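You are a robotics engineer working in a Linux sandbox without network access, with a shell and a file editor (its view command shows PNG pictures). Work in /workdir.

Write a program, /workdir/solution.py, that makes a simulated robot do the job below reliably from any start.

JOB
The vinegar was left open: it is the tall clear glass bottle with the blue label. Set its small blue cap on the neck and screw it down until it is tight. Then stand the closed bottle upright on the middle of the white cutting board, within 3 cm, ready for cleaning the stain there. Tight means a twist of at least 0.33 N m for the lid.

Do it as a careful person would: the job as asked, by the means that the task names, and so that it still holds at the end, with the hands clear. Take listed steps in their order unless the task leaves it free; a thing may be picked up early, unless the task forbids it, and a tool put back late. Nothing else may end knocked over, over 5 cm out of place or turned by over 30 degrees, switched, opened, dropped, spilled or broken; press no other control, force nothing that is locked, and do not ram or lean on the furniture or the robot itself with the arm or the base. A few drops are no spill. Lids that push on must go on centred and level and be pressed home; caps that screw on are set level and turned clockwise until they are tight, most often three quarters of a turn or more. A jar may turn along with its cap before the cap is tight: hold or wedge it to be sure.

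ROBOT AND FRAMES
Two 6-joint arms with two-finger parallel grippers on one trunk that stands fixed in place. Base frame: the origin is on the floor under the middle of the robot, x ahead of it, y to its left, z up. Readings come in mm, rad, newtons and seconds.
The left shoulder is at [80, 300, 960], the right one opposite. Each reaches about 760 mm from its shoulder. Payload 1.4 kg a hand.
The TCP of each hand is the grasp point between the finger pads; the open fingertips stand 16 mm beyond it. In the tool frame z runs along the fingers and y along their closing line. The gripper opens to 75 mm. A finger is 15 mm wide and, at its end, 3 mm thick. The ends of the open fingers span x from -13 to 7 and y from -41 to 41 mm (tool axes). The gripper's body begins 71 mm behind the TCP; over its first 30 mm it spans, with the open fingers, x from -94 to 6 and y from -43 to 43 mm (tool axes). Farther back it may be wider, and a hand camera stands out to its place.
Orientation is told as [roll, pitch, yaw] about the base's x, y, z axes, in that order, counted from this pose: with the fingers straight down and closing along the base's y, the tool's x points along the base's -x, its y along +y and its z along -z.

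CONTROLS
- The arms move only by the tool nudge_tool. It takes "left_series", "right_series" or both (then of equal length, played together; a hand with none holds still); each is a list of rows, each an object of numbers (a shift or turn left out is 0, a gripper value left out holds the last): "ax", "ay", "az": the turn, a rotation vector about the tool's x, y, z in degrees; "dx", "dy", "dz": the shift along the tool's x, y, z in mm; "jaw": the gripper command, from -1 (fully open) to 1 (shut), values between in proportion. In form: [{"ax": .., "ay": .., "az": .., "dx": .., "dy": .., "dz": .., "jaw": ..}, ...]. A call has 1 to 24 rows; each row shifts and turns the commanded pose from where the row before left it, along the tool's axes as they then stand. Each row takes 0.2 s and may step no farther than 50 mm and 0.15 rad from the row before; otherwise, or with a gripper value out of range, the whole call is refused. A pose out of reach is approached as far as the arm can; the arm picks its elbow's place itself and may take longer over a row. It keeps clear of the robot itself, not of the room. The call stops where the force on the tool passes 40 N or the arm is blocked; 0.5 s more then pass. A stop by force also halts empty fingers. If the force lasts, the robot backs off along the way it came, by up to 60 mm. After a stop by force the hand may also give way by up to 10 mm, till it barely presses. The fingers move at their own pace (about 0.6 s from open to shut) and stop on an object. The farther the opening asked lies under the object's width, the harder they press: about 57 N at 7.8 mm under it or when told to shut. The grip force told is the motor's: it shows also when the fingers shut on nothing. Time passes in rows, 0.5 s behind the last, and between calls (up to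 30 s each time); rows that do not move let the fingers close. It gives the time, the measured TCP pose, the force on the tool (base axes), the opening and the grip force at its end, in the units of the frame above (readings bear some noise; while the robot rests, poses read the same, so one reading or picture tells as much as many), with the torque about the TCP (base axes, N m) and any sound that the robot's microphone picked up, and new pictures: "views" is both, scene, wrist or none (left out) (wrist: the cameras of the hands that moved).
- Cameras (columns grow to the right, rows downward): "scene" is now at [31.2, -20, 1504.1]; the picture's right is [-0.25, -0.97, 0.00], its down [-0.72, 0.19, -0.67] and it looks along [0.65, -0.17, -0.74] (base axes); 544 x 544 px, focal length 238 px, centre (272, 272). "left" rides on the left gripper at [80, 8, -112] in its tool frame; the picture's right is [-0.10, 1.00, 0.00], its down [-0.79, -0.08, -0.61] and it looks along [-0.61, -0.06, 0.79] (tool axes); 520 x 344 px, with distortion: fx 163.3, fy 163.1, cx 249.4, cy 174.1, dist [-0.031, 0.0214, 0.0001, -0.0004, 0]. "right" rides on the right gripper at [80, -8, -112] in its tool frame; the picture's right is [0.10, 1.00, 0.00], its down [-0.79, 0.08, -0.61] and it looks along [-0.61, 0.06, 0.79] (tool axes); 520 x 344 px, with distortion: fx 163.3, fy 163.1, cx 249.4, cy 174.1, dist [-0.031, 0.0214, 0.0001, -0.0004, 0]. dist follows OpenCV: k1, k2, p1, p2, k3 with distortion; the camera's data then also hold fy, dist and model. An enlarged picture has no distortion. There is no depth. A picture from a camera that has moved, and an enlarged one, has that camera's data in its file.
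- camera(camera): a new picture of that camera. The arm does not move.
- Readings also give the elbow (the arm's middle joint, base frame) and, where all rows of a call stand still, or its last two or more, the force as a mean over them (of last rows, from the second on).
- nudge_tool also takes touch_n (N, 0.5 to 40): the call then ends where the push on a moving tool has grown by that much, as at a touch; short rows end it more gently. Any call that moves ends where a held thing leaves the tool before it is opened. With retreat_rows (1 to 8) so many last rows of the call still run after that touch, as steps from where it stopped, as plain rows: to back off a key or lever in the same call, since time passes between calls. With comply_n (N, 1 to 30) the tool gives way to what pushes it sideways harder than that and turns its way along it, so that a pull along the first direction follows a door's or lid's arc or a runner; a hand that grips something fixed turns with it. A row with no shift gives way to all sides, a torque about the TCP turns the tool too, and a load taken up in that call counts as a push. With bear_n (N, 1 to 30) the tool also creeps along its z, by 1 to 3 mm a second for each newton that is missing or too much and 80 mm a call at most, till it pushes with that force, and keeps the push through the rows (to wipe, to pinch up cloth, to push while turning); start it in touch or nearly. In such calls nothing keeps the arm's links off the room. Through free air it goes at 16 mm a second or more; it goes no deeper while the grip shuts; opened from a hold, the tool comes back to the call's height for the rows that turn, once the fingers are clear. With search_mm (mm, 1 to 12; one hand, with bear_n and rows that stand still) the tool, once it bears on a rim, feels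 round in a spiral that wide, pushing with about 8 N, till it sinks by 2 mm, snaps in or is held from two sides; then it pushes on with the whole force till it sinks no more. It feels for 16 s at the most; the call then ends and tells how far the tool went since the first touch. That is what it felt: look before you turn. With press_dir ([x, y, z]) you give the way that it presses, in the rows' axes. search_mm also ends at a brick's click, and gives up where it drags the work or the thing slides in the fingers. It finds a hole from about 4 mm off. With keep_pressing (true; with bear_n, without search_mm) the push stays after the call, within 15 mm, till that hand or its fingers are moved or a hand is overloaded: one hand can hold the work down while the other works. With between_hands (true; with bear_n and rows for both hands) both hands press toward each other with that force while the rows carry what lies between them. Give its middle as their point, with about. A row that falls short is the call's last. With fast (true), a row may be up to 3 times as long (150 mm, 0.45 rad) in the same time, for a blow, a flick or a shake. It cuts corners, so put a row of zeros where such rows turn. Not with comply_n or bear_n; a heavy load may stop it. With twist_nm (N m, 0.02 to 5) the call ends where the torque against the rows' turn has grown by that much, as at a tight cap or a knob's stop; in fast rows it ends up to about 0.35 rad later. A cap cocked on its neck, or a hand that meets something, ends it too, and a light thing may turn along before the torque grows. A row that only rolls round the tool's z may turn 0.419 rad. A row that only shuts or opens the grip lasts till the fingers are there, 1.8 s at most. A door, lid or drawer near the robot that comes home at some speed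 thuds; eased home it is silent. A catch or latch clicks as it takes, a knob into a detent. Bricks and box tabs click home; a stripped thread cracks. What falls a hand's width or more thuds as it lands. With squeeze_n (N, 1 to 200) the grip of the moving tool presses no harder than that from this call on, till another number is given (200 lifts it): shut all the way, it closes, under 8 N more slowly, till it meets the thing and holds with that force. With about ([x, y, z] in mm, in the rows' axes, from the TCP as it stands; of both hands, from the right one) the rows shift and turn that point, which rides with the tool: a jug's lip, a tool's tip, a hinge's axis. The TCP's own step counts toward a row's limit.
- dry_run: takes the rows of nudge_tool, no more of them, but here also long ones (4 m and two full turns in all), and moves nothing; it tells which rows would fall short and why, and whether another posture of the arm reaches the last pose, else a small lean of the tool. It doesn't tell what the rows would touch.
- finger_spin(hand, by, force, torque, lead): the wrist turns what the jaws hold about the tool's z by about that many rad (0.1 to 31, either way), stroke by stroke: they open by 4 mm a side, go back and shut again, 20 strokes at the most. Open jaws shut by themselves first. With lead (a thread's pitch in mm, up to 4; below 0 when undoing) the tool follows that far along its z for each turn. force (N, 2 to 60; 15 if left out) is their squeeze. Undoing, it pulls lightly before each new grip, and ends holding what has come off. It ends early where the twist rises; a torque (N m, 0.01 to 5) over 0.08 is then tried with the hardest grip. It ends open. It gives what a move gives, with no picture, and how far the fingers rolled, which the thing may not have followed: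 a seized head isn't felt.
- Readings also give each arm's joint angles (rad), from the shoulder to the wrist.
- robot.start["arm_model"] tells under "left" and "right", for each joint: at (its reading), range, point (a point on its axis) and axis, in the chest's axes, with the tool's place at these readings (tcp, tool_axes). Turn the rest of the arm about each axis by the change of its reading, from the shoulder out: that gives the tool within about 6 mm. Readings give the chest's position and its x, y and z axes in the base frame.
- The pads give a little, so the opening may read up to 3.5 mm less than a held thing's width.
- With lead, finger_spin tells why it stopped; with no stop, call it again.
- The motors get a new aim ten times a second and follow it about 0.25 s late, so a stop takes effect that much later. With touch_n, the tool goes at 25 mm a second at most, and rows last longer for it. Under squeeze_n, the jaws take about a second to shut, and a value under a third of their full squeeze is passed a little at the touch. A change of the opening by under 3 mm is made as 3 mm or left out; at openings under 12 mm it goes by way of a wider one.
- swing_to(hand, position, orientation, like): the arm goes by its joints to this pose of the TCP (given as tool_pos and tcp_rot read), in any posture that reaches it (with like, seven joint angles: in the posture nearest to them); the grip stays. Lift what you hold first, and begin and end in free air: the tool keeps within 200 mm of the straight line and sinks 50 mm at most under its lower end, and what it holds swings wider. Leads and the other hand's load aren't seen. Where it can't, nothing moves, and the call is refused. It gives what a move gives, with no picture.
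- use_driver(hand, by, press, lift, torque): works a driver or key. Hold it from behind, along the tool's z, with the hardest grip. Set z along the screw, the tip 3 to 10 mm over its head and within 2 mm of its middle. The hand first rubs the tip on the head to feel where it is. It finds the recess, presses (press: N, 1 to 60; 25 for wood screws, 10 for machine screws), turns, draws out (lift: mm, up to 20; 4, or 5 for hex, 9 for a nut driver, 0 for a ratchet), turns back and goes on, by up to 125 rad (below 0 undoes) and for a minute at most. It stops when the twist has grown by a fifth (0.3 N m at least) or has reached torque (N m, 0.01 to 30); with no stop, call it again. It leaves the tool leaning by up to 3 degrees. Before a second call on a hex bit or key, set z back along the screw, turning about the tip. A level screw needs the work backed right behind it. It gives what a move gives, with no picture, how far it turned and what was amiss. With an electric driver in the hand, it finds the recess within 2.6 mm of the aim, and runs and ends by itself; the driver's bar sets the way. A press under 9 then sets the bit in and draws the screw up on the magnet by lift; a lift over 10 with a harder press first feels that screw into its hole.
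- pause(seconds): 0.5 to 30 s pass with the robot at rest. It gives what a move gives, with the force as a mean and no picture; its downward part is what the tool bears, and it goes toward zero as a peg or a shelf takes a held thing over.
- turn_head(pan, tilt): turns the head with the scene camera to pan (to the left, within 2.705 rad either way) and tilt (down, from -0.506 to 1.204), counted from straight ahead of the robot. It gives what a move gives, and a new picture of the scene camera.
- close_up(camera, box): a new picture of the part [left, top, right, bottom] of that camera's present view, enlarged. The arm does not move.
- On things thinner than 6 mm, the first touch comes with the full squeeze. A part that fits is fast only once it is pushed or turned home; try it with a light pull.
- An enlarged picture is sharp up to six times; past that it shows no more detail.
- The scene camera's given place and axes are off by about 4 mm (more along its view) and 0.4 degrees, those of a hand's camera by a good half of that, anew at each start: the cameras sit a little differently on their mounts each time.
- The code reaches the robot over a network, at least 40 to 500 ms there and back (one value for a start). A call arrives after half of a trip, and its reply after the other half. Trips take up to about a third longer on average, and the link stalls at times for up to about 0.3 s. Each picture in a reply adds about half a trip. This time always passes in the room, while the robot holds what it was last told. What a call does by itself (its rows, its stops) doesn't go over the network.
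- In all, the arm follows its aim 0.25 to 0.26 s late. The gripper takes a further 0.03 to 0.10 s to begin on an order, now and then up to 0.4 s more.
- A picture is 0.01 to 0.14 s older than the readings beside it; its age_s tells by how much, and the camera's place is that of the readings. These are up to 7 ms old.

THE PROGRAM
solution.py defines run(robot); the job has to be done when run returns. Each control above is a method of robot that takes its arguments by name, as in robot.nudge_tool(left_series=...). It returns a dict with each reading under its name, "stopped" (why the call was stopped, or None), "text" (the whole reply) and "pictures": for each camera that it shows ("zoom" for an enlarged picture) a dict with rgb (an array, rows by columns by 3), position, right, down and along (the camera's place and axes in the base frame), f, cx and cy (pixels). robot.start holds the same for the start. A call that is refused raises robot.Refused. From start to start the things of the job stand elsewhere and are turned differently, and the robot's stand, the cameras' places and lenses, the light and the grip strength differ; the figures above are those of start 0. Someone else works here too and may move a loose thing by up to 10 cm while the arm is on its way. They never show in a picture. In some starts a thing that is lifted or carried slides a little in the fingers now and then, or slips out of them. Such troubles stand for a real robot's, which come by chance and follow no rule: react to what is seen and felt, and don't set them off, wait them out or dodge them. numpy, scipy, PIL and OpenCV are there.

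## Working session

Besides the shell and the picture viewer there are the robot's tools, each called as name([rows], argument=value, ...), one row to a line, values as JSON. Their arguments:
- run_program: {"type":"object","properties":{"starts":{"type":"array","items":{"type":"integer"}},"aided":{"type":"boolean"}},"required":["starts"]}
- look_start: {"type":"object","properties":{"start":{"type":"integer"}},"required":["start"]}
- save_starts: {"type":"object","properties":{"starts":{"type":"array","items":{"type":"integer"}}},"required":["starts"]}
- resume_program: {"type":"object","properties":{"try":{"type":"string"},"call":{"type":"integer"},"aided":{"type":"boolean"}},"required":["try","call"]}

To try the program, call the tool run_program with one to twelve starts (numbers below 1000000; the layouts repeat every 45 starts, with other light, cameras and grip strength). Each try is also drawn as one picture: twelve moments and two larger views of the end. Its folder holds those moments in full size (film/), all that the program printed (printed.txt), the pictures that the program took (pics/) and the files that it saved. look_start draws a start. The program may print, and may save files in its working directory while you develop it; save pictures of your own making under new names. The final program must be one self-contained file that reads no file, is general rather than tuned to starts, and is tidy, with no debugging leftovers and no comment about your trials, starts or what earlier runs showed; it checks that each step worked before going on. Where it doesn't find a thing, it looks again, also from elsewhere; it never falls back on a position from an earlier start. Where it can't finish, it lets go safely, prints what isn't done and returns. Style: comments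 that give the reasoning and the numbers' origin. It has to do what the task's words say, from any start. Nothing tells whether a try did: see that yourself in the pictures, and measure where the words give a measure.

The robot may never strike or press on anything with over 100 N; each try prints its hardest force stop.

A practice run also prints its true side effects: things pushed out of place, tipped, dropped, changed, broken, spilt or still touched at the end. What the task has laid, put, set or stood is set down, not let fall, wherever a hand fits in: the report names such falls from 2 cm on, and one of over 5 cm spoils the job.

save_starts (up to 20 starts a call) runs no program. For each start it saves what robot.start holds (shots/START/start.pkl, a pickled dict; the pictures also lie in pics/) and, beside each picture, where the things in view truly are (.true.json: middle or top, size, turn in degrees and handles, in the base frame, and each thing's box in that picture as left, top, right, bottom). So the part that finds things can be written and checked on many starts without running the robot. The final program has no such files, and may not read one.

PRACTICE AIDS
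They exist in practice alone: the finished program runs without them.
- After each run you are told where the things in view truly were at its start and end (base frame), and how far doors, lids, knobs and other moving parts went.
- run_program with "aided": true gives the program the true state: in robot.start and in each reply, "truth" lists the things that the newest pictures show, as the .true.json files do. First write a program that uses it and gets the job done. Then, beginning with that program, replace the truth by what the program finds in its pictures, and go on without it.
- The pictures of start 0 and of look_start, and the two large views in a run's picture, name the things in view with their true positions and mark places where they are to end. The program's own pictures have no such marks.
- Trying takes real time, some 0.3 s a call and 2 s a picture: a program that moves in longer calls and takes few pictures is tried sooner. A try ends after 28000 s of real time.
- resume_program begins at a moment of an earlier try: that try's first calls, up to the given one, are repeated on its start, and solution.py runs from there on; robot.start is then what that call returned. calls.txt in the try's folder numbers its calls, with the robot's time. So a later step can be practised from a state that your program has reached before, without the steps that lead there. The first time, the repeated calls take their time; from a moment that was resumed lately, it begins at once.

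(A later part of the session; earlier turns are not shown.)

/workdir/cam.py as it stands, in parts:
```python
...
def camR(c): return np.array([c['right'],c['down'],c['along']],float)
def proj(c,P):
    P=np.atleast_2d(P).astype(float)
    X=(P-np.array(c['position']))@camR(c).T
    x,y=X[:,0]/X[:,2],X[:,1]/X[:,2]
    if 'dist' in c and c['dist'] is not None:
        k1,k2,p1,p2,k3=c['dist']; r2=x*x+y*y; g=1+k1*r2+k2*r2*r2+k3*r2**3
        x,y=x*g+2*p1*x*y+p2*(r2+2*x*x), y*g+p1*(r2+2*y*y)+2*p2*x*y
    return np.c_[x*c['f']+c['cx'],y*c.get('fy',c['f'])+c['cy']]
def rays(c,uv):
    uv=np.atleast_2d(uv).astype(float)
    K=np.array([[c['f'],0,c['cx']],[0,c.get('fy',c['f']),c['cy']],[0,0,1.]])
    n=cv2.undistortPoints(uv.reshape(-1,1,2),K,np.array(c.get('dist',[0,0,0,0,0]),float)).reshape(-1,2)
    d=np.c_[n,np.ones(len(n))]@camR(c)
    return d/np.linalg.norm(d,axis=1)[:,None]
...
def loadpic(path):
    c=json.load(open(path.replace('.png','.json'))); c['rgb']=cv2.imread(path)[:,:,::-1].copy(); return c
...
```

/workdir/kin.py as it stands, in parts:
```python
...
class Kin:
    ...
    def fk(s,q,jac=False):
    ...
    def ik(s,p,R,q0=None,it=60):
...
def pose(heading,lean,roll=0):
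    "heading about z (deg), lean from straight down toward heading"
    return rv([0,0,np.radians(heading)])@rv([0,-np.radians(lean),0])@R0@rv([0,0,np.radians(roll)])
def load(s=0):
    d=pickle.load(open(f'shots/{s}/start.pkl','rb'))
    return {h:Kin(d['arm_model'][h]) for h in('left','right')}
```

View /tmp/m.png

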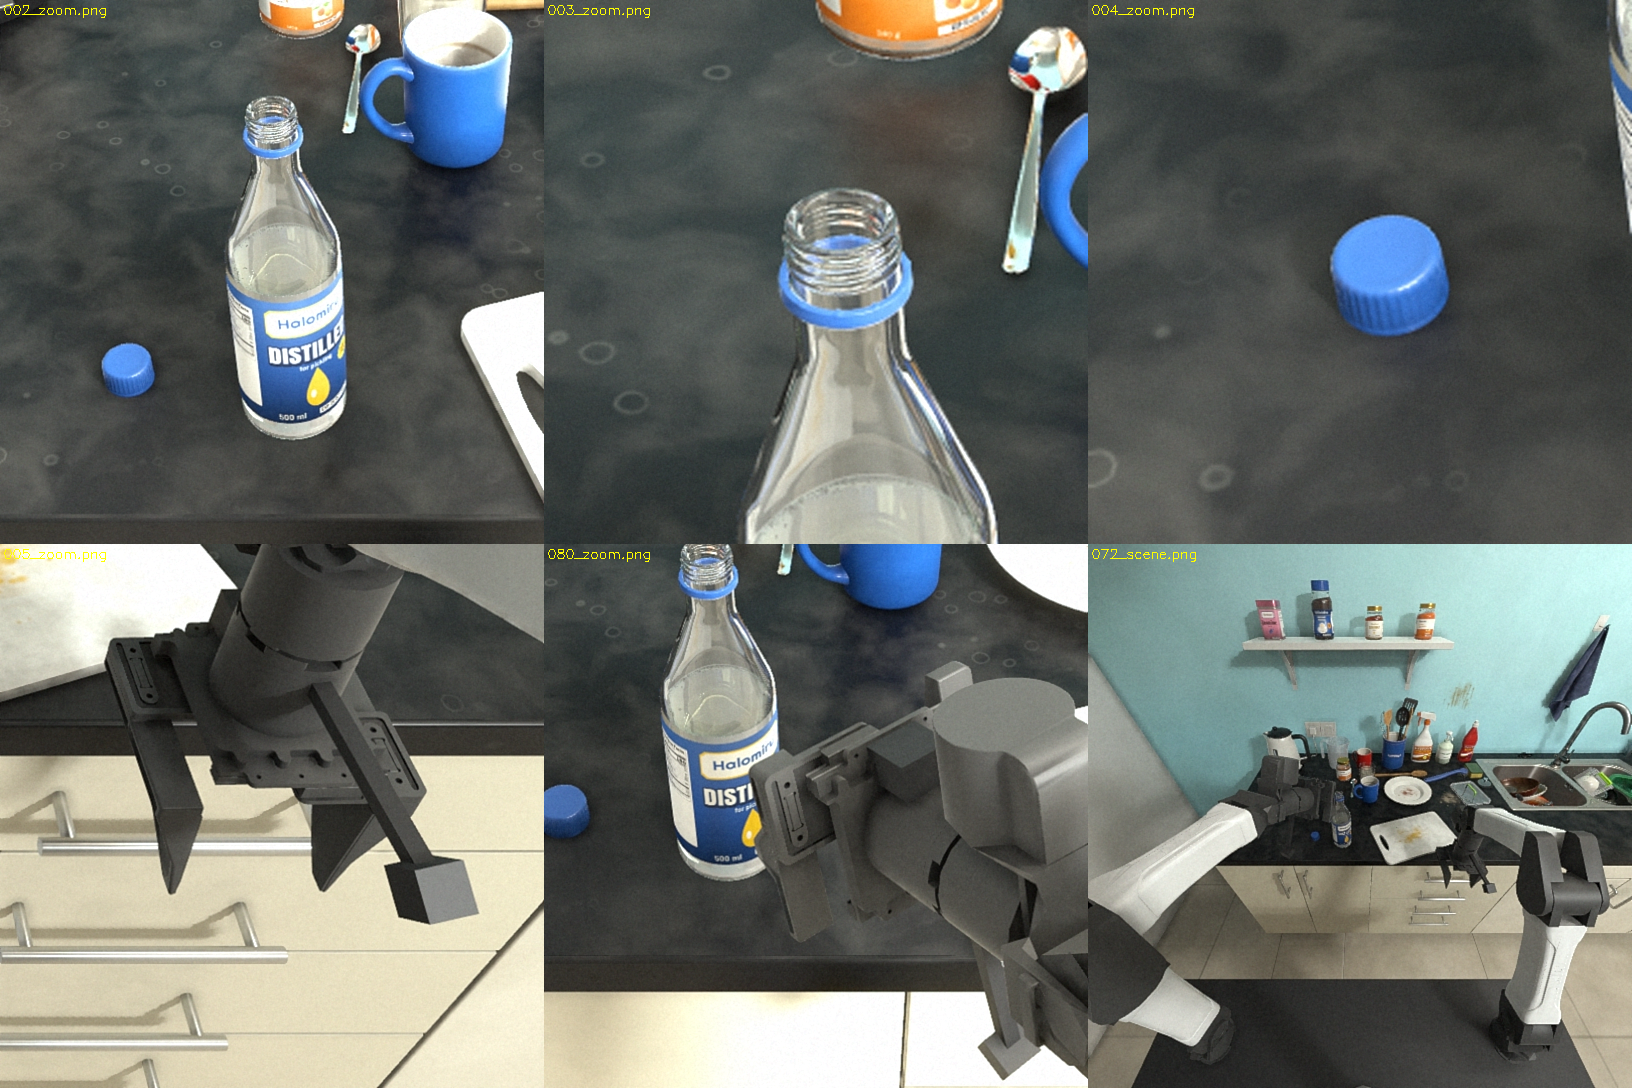

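View /tmp/m2.png

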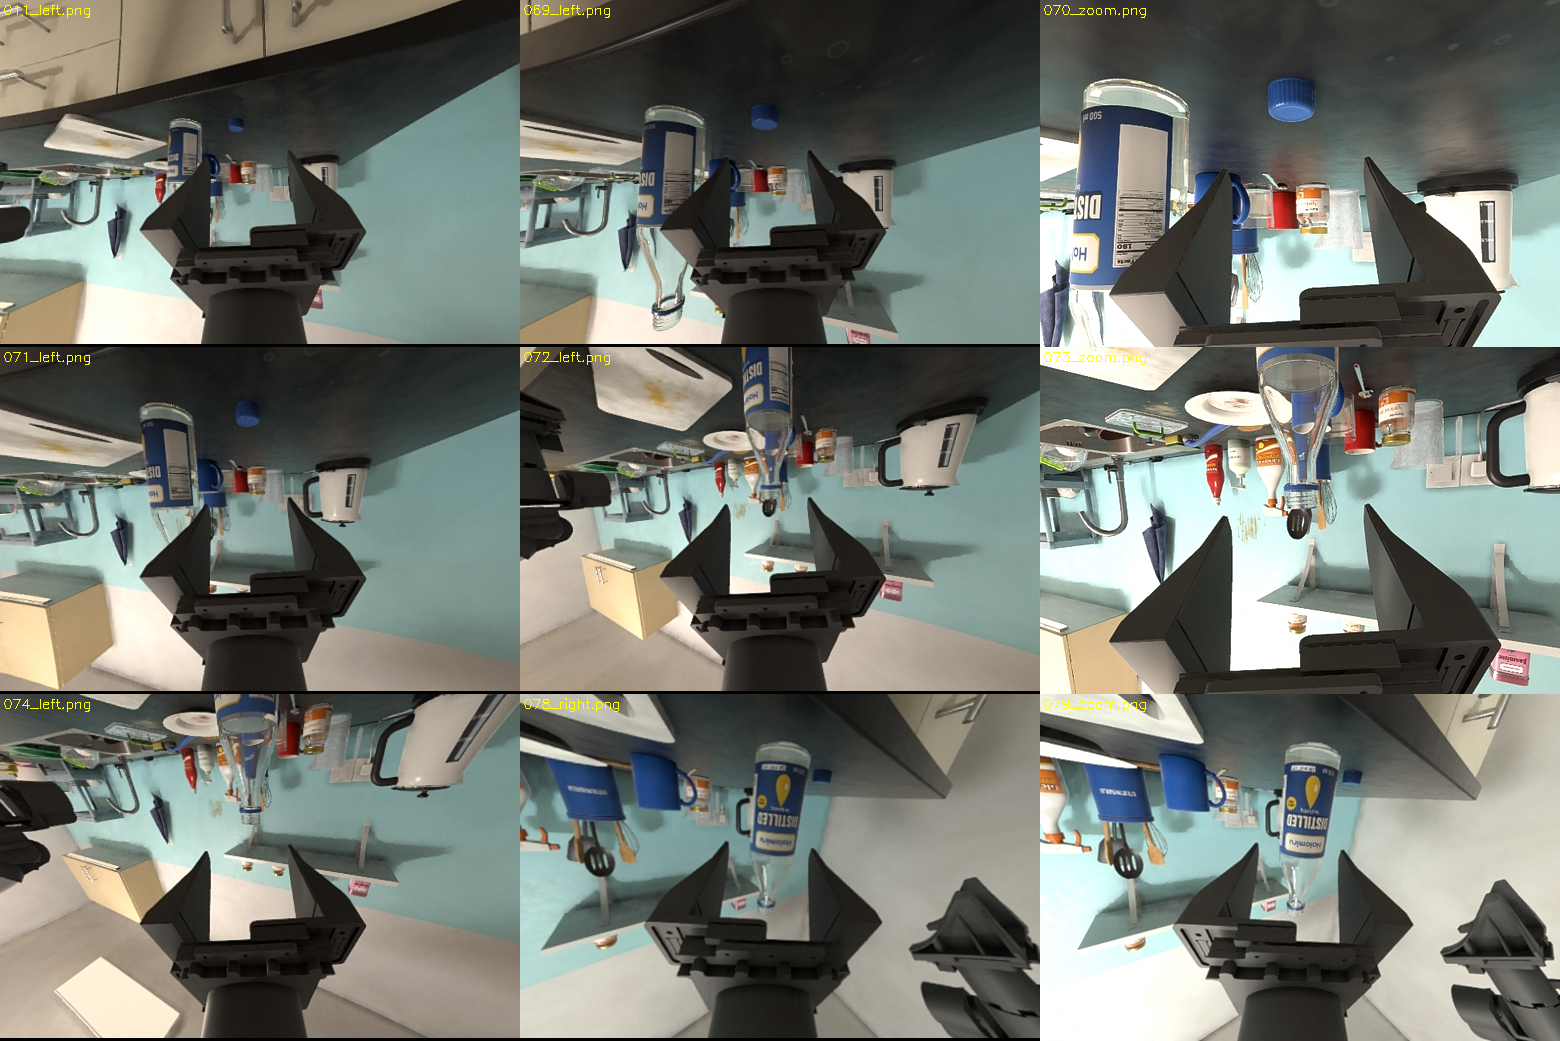

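```bash
cd /workdir; cat > ov.py <<'E'
from cam import *
def circ(c,r,z,n=40):
    a=np.linspace(0,2*np.pi,n); return np.c_[c[0]+r*np.cos(a),c[1]+r*np.sin(a),np.full(n,z)]
def draw(im,c,P,k,col=(0,255,0)):
    u=proj(c,P)*k; cv2.polylines(im,[np.round((u-0.5)*16).astype(np.int32)],False,col,1,cv2.LINE_AA,4)
def overlay(c,B,C,Bd=None,k=2):
    im=cv2.resize(c['rgb'][:,:,::-1],None,fx=k,fy=k,interpolation=cv2.INTER_CUBIC).copy()
    if B is not None:
        for r,z in ((33,850),(33,980),(16,1061),(14,1083)): draw(im,c,circ(B,r,z),k)
    if C is not None:
        for z in (850,868): draw(im,c,circ(C,16,z),k)
    if Bd is not None:
        a=np.radians(Bd[2]); e=np.array([[np.cos(a),np.sin(a)],[-np.sin(a),np.cos(a)]])
        q=np.array([[1,1],[1,-1],[-1,-1],[-1,1],[1,1]])*[150,95]@e+Bd[:2]; draw(im,c,np.c_[q,np.full(5,861)],k)
    return im
E
python3 - <<'E'
from ov import *
d='runs/004_start2/pics/'
ims=[overlay(loadpic(d+f+'.png'),(600,72),(620,180),(626,-203,108),1.5) for f in ('069_left','071_left','072_left','078_right')]
cv2.imwrite('/tmp/m.png',np.vstack([np.hstack(ims[:2]),np.hstack(ims[2:])]))
ims=[overlay(loadpic(d+f+'.png'),(600,72),(620,180),(626,-203,108),1.5) for f in ('002_zoom','003_zoom')]
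cv2.imwrite('/tmp/m2.png',np.hstack(ims))
E
```

```text
(no output)
```

View /tmp/m.png

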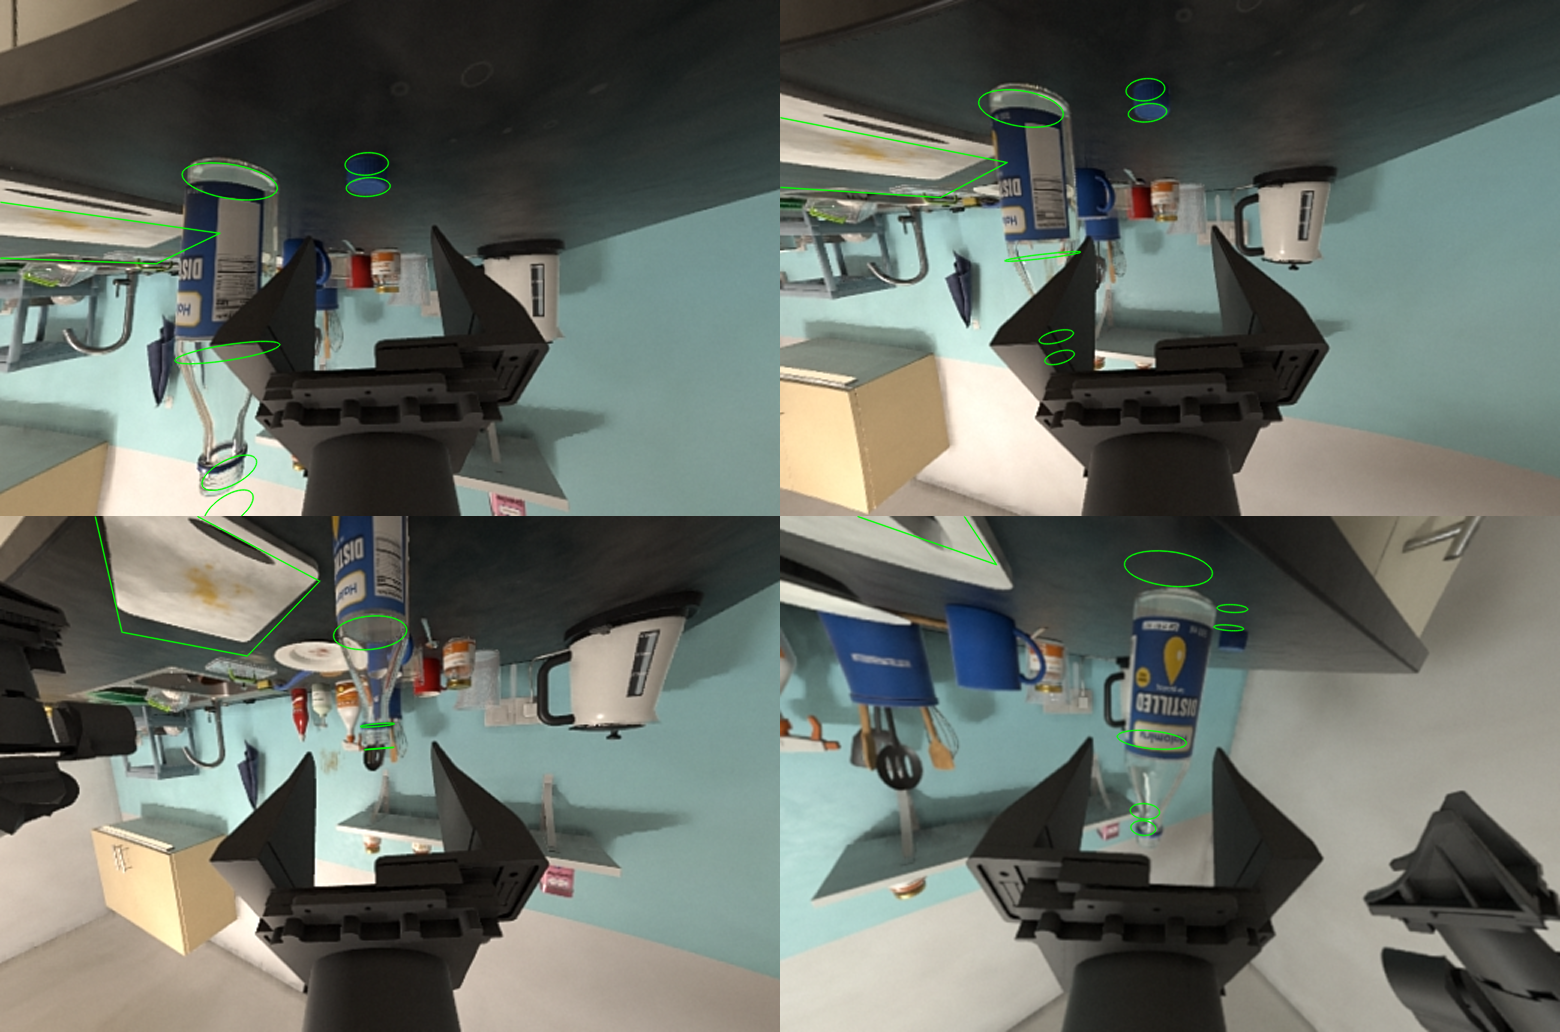

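View /tmp/m2.png

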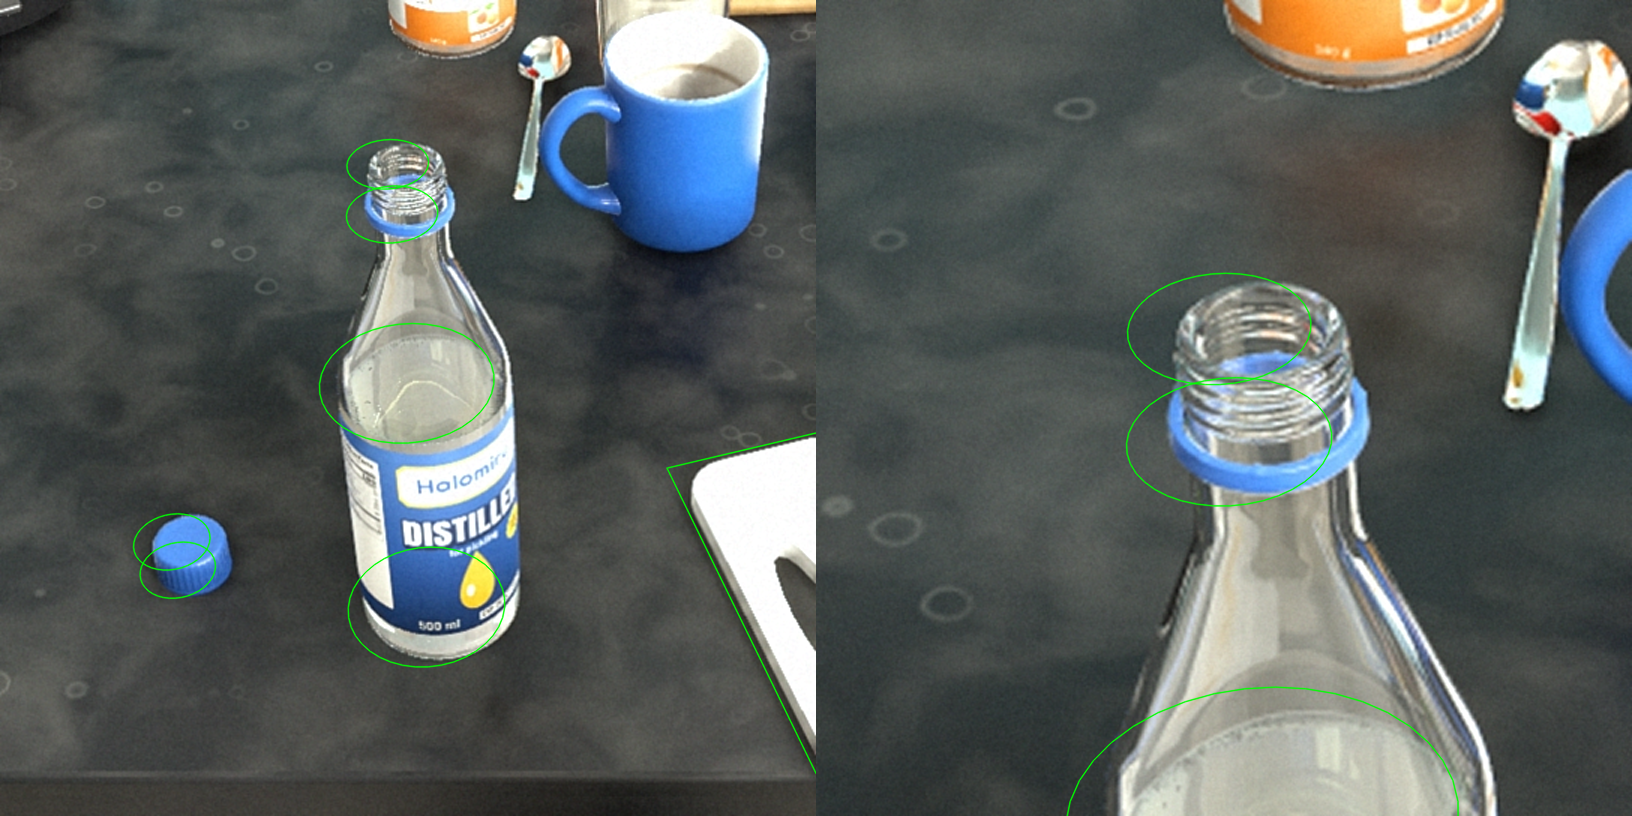

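```bash
cd /workdir; cat > manh.py <<'E'
from cam import *
from scipy.spatial.transform import Rotation as Rot
def rv(v): return Rot.from_rotvec(v).as_matrix()
def own_mask(c,hand,uv):
    "true for pixels on own gripper"
    d=rays(c,uv)@camR(c).T
    x,y=d[:,0]/d[:,2],d[:,1]/d[:,2]
    sg=1 if hand=='left' else -1
    return (y>-0.2)&(np.abs(x)<np.interp(y,[-0.2,0.25,0.5,0.75,1.2],[0.36,0.78,0.78,0.6,0.45]))
def segs(c,hand=None):
    g=cv2.cvtColor(c['rgb'],cv2.COLOR_RGB2GRAY)
    g=(255*(g/255.)**0.7).astype(np.uint8)
    L=cv2.createLineSegmentDetector(cv2.LSD_REFINE_STD).detect(g)[0].reshape(-1,4)+0.5
    ln=np.hypot(*(L[:,2:]-L[:,:2]).T); k=ln>12
    if hand: k&=~own_mask(c,hand,(L[:,:2]+L[:,2:])/2)
    return L[k],ln[k]
def fit(c,hand=None,yaw=0,rng=9,dbg=False):
    L,ln=segs(c,hand)
    a,b=rays(c,L[:,:2]),rays(c,L[:,2:])
    n=np.cross(a,b); n/=np.linalg.norm(n,axis=1)[:,None]
    m=a+b; m/=np.linalg.norm(m,axis=1)[:,None]
    A=rv([0,0,yaw]).T
    def res(R):
        # sine of the angle between the segment and the direction toward each vanishing point
        AA=A@R
        return (n@AA.T)/np.sqrt(np.maximum(1-(m@AA.T)**2,0.05))
    sig=0.004+0.35/ln
    g=np.radians(np.arange(-rng,rng+.1,1.0)); G=np.stack(np.meshgrid(g,g,g),-1).reshape(-1,3)
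    Rs=Rot.from_rotvec(G).as_matrix()
    AA=A@Rs
    r=np.abs(np.einsum('nk,gak->gna',n,AA))/np.sqrt(np.maximum(1-np.einsum('nk,gak->gna',m,AA)**2,0.05))
    sc=(np.exp(-0.5*(r.min(2)/np.hypot(sig,0.012))**2)*ln).sum(1)
    R=Rs[sc.argmax()]
    for it in range(15):
        r=res(R); ax=np.abs(r).argmin(1); e=r[np.arange(len(r)),ax]
        s=np.hypot(sig,0.012*0.6**it)
        w=1/s**2/(1+(e/s)**2/2)**2
        AA=(A@R)[ax]; sc=1/np.sqrt(np.maximum(1-(m*AA).sum(1)**2,0.05))
        J=np.cross(n,AA)*sc[:,None]
        H=(J*w[:,None]).T@J+np.eye(3)/0.1**2
        d=-np.linalg.solve(H,(J*w[:,None]).T@e)
        R=R@rv(d)
    sd=np.degrees(np.sqrt(np.diag(np.linalg.inv(H))))
    if dbg:
        im=cv2.resize(c['rgb'][:,:,::-1],None,fx=1.5,fy=1.5).copy()
        for l,x,ee,ss in zip(L*1.5,ax,e,s):
            col=[(0,0,255),(0,255,0),(255,0,0)][x] if abs(ee)<2*ss else (0,255,255)
            cv2.line(im,tuple(l[:2].astype(int)),tuple(l[2:].astype(int)),col,2 if abs(ee)<2*ss else 1)
        return R,sd,im
    return R,sd
E
python3 - <<'E'
from manh import *
import time
np.set_printoptions(precision=2,suppress=True)
d='runs/004_start2/pics/'
ims=[]
for f in ('000_left','011_left','069_left','071_left','072_left','074_left','000_right','077_right','078_right','000_scene','001_scene','078_scene'):
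    c=loadpic(d+f+'.png'); t=time.time()
    R,sd,im=fit(c,f[4:] if 'scene' not in f else None,dbg=True)
    print(f,np.degrees(Rot.from_matrix(R).as_rotvec()),sd,round(time.time()-t,2))
    if f in('069_left','072_left','074_left','078_right'): ims.append(im)
cv2.imwrite('/tmp/m.png',np.vstack([np.hstack(ims[:2]),np.hstack(ims[2:])]))
for s in range(20):
    print(s,*[np.degrees(Rot.from_matrix(fit(loadpic(f'shots/{s}/pics/000_{h}.png'),h if h!='scene' else None)[0]).as_rotvec()) for h in ('left','right','scene')])
E
```

```text
000_left [-0.75 -1.58  3.85] [0.18 0.16 0.14] 0.2
011_left [-3.02 -0.44  2.38] [0.16 0.2  0.18] 0.19
069_left [-2.89 -0.48  2.31] [0.16 0.16 0.14] 0.16
071_left [-3.11 -0.19  1.19] [0.18 0.14 0.17] 0.16
072_left [-3.28  0.09  1.52] [0.12 0.17 0.15] 0.24
074_left [-3.16 -0.    0.17] [0.12 0.2  0.13] 0.27
000_right [-0.57  1.98  0.57] [0.15 0.13 0.15] 0.18
077_right [-1.52  2.75 -1.42] [0.16 0.18 0.24] 0.21
078_right [-2.31  1.63 -0.61] [0.16 0.2  0.18] 0.22
000_scene [0.1  0.15 0.07] [0.12 0.16 0.1 ] 0.48
001_scene [0.07 0.22 0.06] [0.12 0.17 0.12] 0.37
078_scene [-0.05  0.2   0.04] [0.13 0.18 0.12] 0.37
0 [-1.92 -1.16 -3.6 ] [-1.99 -1.25 -2.11] [ 0.09 -0.09 -0.11]
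1 [ 0.89 -6.27  3.23] [-1.06 -4.36 -1.72] [-0.07 -0.02 -0.25]
2 [-0.75 -1.58  3.85] [-0.57  1.98  0.57] [0.1  0.15 0.07]
3 [-2.51  1.66 -1.15] [ 0.76 -5.89 -1.67] [-0.09  0.25  0.44]
4 [ 2.9  -0.68 -0.83] [-0.26 -0.49  0.18] [-0.1   0.2   0.19]
5 [-1.7 -0.1 -2.8] [ 1.76  0.33 -1.71] [0.09 0.14 0.2 ]
6 [ 3.29  2.79 -2.43] [ 0.45  4.08 -2.85] [-0.5   0.   -0.71]
7 [-0.51  3.43  2.29] [ 2.49 -3.17 -5.03] [-0.2  -0.1   0.06]
8 [ 1.83 -2.99  1.87] [1.31 1.02 0.74] [-0.25  0.47 -0.38]
9 [-1.03  0.51 -0.97] [ 2.   -1.18 -3.19] [ 0.14  0.25 -0.75]
10 [ 1.2  -1.18  1.72] [0.36 0.26 0.06] [ 0.08  0.12 -0.3 ]
11 [-0.89  0.64  3.35] [ 0.69  2.23 -0.98] [-0.12  0.09 -0.05]
12 [-0.83 -1.87 -1.8 ] [-0.65  2.59  2.37] [-0.08  0.38  0.09]
13 [-1.42 -4.33  4.03] [-1.43  0.2   1.4 ] [-0.14  0.04  0.09]
14 [-1.24 -1.02  1.62] [ 0.78 -0.35  1.08] [-0.    0.13  0.06]
15 [-1.36  3.56  2.06] [1.44 3.4  0.01] [ 0.22  0.74 -0.54]
16 [0.45 0.52 0.79] [-1.18 -1.98  2.35] [-0.33  0.13 -0.31]
17 [-0.94 -0.06  1.15] [ 2.73 -0.71 -2.35] [ 0.1  -0.55 -0.1 ]
18 [-3.11 -0.47  0.75] [ 0.69 -1.87  0.42] [ 0.11  0.17 -0.04]
19 [-1.25 -0.67  1.7 ] [-0.22 -0.04  1.51] [ 0.2  -0.25  0.19]
```

View /tmp/m.png

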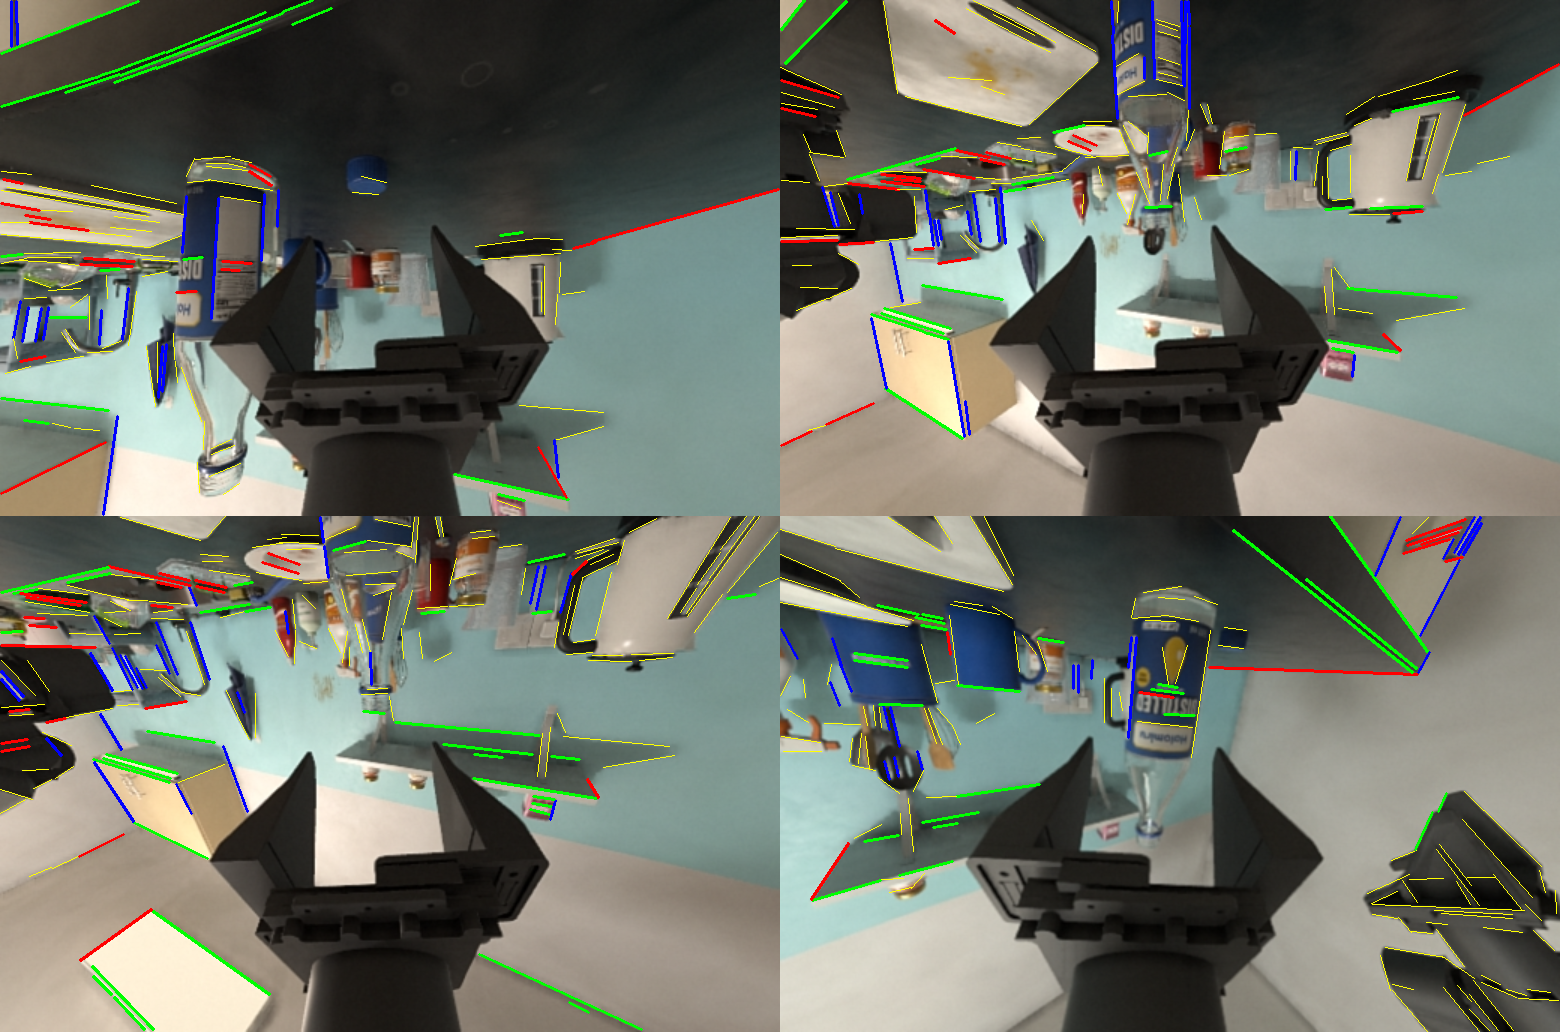

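```bash
cd /workdir; python3 - <<'E'
from kin import *
np.set_printoptions(precision=1,suppress=True,linewidth=150)
log=pickle.load(open('runs/004_start2/log.pkl','rb'))
K=Kin(log[0][1]['arm_model']['left'],log[0][1]['chest position'])
p=np.array([450,250,980.]);R=pose(-15,45)
for tag,r in log:
    if tag.startswith('step'):
        ax=int(tag[4]);sg=int(tag.split()[1]); p[ax]+=2*sg
        qm=np.array(r['left_joint angles'])[K.idx]
        q,e=K.ik(p,R,qm)
        pm,Rm=K.fk(qm)
        if ax!=1: print(tag,(qm-q)*1000,qm*1000,pm-r['left_tool_pos'])
print(list(log[-5][1].keys()))
for tag,r in log:
    if 'left_joint angles' in r and not tag.startswith('step'): print(tag,K.fk(np.array(r['left_joint angles'])[K.idx])[0]-r['left_tool_pos'],r['left_joint angles'])
E
```

```text
step0 1 [-1.5  1.9  1.6  6.9  3.4  4.3] [  87.  -40. 2023.  391. 1452. -119.] [-0.2  0.1 -0.7]
step0 1 [-0.9 -5.7  6.9  7.2  3.8  4.7] [  87.  -40. 2021.  391. 1452. -119.] [0.2 0.1 0.1]
step0 1 [-0.3 -8.4 11.2  3.4  2.2  4.1] [  87.  -35. 2018.  387. 1450. -120.] [0.1 0.  0. ]
step0 1 [-0.8 -4.9  9.7  3.5  2.6  2.5] [  86.  -24. 2009.  387. 1450. -122.] [ 0.4 -0.4  0.2]
step0 -1 [-1.3  2.7  2.3  3.3  2.3  2.1] [  86.  -24. 2009.  387. 1450. -122.] [ 0.4 -0.5  0.1]
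step0 -1 [-0.9  8.2 -3.1  3.1  1.9  3.7] [  87.  -26. 2011.  387. 1450. -120.] [ 0.2 -0.1 -0.1]
step0 -1 [-1.4 11.8 -7.4  2.9  1.5  3.3] [  87.  -30. 2014.  387. 1450. -120.] [ 0.3 -0.4  0.5]
step0 -1 [-2.  11.5 -5.7  2.6  1.1  2.8] [  87.  -38. 2023.  387. 1450. -120.] [ 0.3 -0.5  0.2]
step0 -1 [-2.6 10.1 -7.9  2.3  0.7  2.4] [  87.  -47. 2028.  387. 1450. -120.] [ 0.1 -0.2 -0.5]
step0 -1 [-3.2  8.7 -8.   1.8  0.3  2. ] [  87.  -56. 2035.  387. 1450. -120.] [ 0.5 -0.1  0.5]
step0 -1 [-1.8 11.4 -8.2  1.3 -0.2  1.6] [  89.  -61. 2042.  387. 1450. -120.] [ 0.  -0.8 -0.1]
step0 -1 [-2.4  8.  -8.2  0.8 -0.6  1.2] [  89.  -72. 2049.  387. 1450. -120.] [-0.  -0.7  0. ]
step0 1 [-3.8  2.4 -1.2  1.3 -0.2  1.6] [  87.  -70. 2049.  387. 1450. -120.] [ 0.1 -0.  -0.5]
step0 1 [-3.2 -5.3  5.9  1.8  0.2  2. ] [  87.  -70. 2049.  387. 1450. -120.] [ 0.  -0.2 -0.5]
step0 1 [-2.6 -8.9 11.1  2.3  0.6  2.4] [  87.  -66. 2047.  387. 1450. -120.] [ 0.3 -0.3  0.2]
step0 1 [-2.  -8.5 11.3  2.6  1.1  2.8] [  87.  -58. 2040.  387. 1450. -120.] [ 0.1 -0.6  0.3]
step2 1 [ 2.  -1.2  8.1 -3.5  1.1  2.8] [  91.  -52. 2030.  389. 1450. -120.] [ 0.2 -0.4 -0. ]
step2 1 [ 2.   0.  13.  -7.6  1.1  2.8] [  91.  -52. 2028.  393. 1450. -120.] [-0.2 -0.7 -0.7]
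step2 1 [ 2.   1.2 10.9 -8.7  1.1  2.8] [  91.  -52. 2019.  400. 1450. -120.] [ 0.3 -0.7  0.1]
step2 1 [ 2.   2.3 10.9 -6.8  1.1  2.8] [  91.  -52. 2012.  410. 1450. -120.] [ 0.  -0.7 -0.1]
step2 -1 [2.  1.1 4.  1.3 1.1 2.8] [  91.  -52. 2012.  410. 1450. -120.] [ 0.  -0.7 -0. ]
step2 -1 [ 2.  -0.1 -2.9  6.4  1.1  2.8] [  91.  -52. 2012.  407. 1450. -120.] [ 0.1 -0.8  0.2]
step2 -1 [ 2.  -1.3 -7.8  8.5  1.1  2.8] [  91.  -52. 2014.  401. 1450. -120.] [-0.1 -0.7 -0.3]
step2 -1 [ 2.  -2.5 -9.7  9.6  1.1  2.8] [  91.  -52. 2019.  394. 1450. -120.] [ 0.  -0.8 -0.2]
step2 -1 [  2.   -3.8 -10.5   7.7   1.1   2.8] [  91.  -52. 2025.  384. 1450. -120.] [ 0.3 -0.7  0.1]
step2 -1 [ 2.  -5.2 -7.2  8.8  1.1  2.8] [  91.  -52. 2035.  377. 1450. -120.] [ 0.4 -0.9  0.3]
step2 -1 [ 2.  -6.7 -6.9  8.   1.1  2.8] [  91.  -52. 2042.  368. 1450. -120.] [ 0.3 -0.8  0.4]
step2 -1 [ 2.  -8.1 -8.6  9.1  1.1  2.8] [  91.  -52. 2047.  361. 1450. -120.] [ 0.7 -0.7  0.5]
step2 1 [ 2.  -6.7 -1.9  3.   1.1  2.8] [  91.  -52. 2047.  363. 1450. -120.] [ 0.3 -0.7  0.2]
step2 1 [ 2.  -5.3  4.8 -5.1  1.1  2.8] [  91.  -52. 2047.  363. 1450. -120.] [ 0.3 -0.8  0.1]
step2 1 [-0.  -3.9 10.5 -8.2  1.1  2.8] [  89.  -52. 2046.  368. 1450. -120.] [ 0.3 -0.2  0.3]
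step2 1 [-0.  -2.5 11.3 -7.4  1.1  2.8] [  89.  -52. 2040.  377. 1450. -120.] [ 0.1 -0.  -0.2]
['stopped', 'text', 'time_s', 'left_tool_pos', 'left_tcp_rot', 'left_ft_force', 'left_torque', 'left_opening', 'left_gripper_force', 'left_joint angles', 'left_elbow', 'right_tool_pos', 'right_tcp_rot', 'right_ft_force', 'right_torque', 'right_opening', 'right_gripper_force', 'right_joint angles', 'right_elbow', "right joints allow a turn about the tool's z of", 'chest position', 'chest axes', 'head pan, tilt', 'truth', 'pictures']
start [ 0.3 -0.2  0.2] [0.005, 0.466, 0.0, 1.625, 1.051, 1.564, -0.005]
head [0.3 0.  0.2] [0.005, 0.466, 0.0, 1.625, 1.051, 1.564, -0.005]
up [ 0.2 -0.2 -0.1] [0.003, 0.445, 0.0, 1.307, 1.403, 1.569, -0.002]
still [ 0.2 -0.1 -0.4] [0.003, 0.445, 0.0, 1.307, 1.403, 1.569, -0.002]
still [ 0.4 -0.2 -0.2] [0.003, 0.445, 0.0, 1.306, 1.403, 1.569, -0.002]
still [ 0.4 -0.2 -0.3] [0.003, 0.445, 0.0, 1.306, 1.403, 1.569, -0.002]
lean [-0.2 -0.3 -0.1] [0.087, -0.042, 0.0, 2.023, 0.391, 1.454, -0.117]
still [-0.   0.2  0.1] [0.087, -0.042, 0.0, 2.023, 0.391, 1.454, -0.117]
overcap [ 0.2 -0.  -0.3] [0.187, 0.539, 0.0, 1.532, 0.286, 1.511, -0.056]
60 [ 0.1 -0.3 -0.1] [0.185, 0.187, 0.0, 1.962, -0.049, 1.508, -0.042]
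neck60 [0.3 0.1 0.1] [0.375, 0.12, 0.0, 1.574, 0.407, 1.515, -0.031]
neck80 [ 0.2 -0.1 -0.3] [0.374, -0.026, 0.0, 2.007, -0.223, 1.513, -0.012]
back [-0.1 -0.5 -0.6] [0.002, -0.265, 0.0, 2.133, 0.482, 1.571, 0.0]
up [ 0.  -0.4 -0.4] [0.002, -0.265, 0.0, 2.133, 0.482, 1.573, 0.0]
lean [ 0.1 -0.4 -0.3] [0.002, -0.265, 0.0, 2.133, 0.482, 1.573, 0.0]
pre [-0.2 -0.5 -1. ] [0.002, -0.265, 0.0, 2.135, 0.482, 1.573, 0.0]
```

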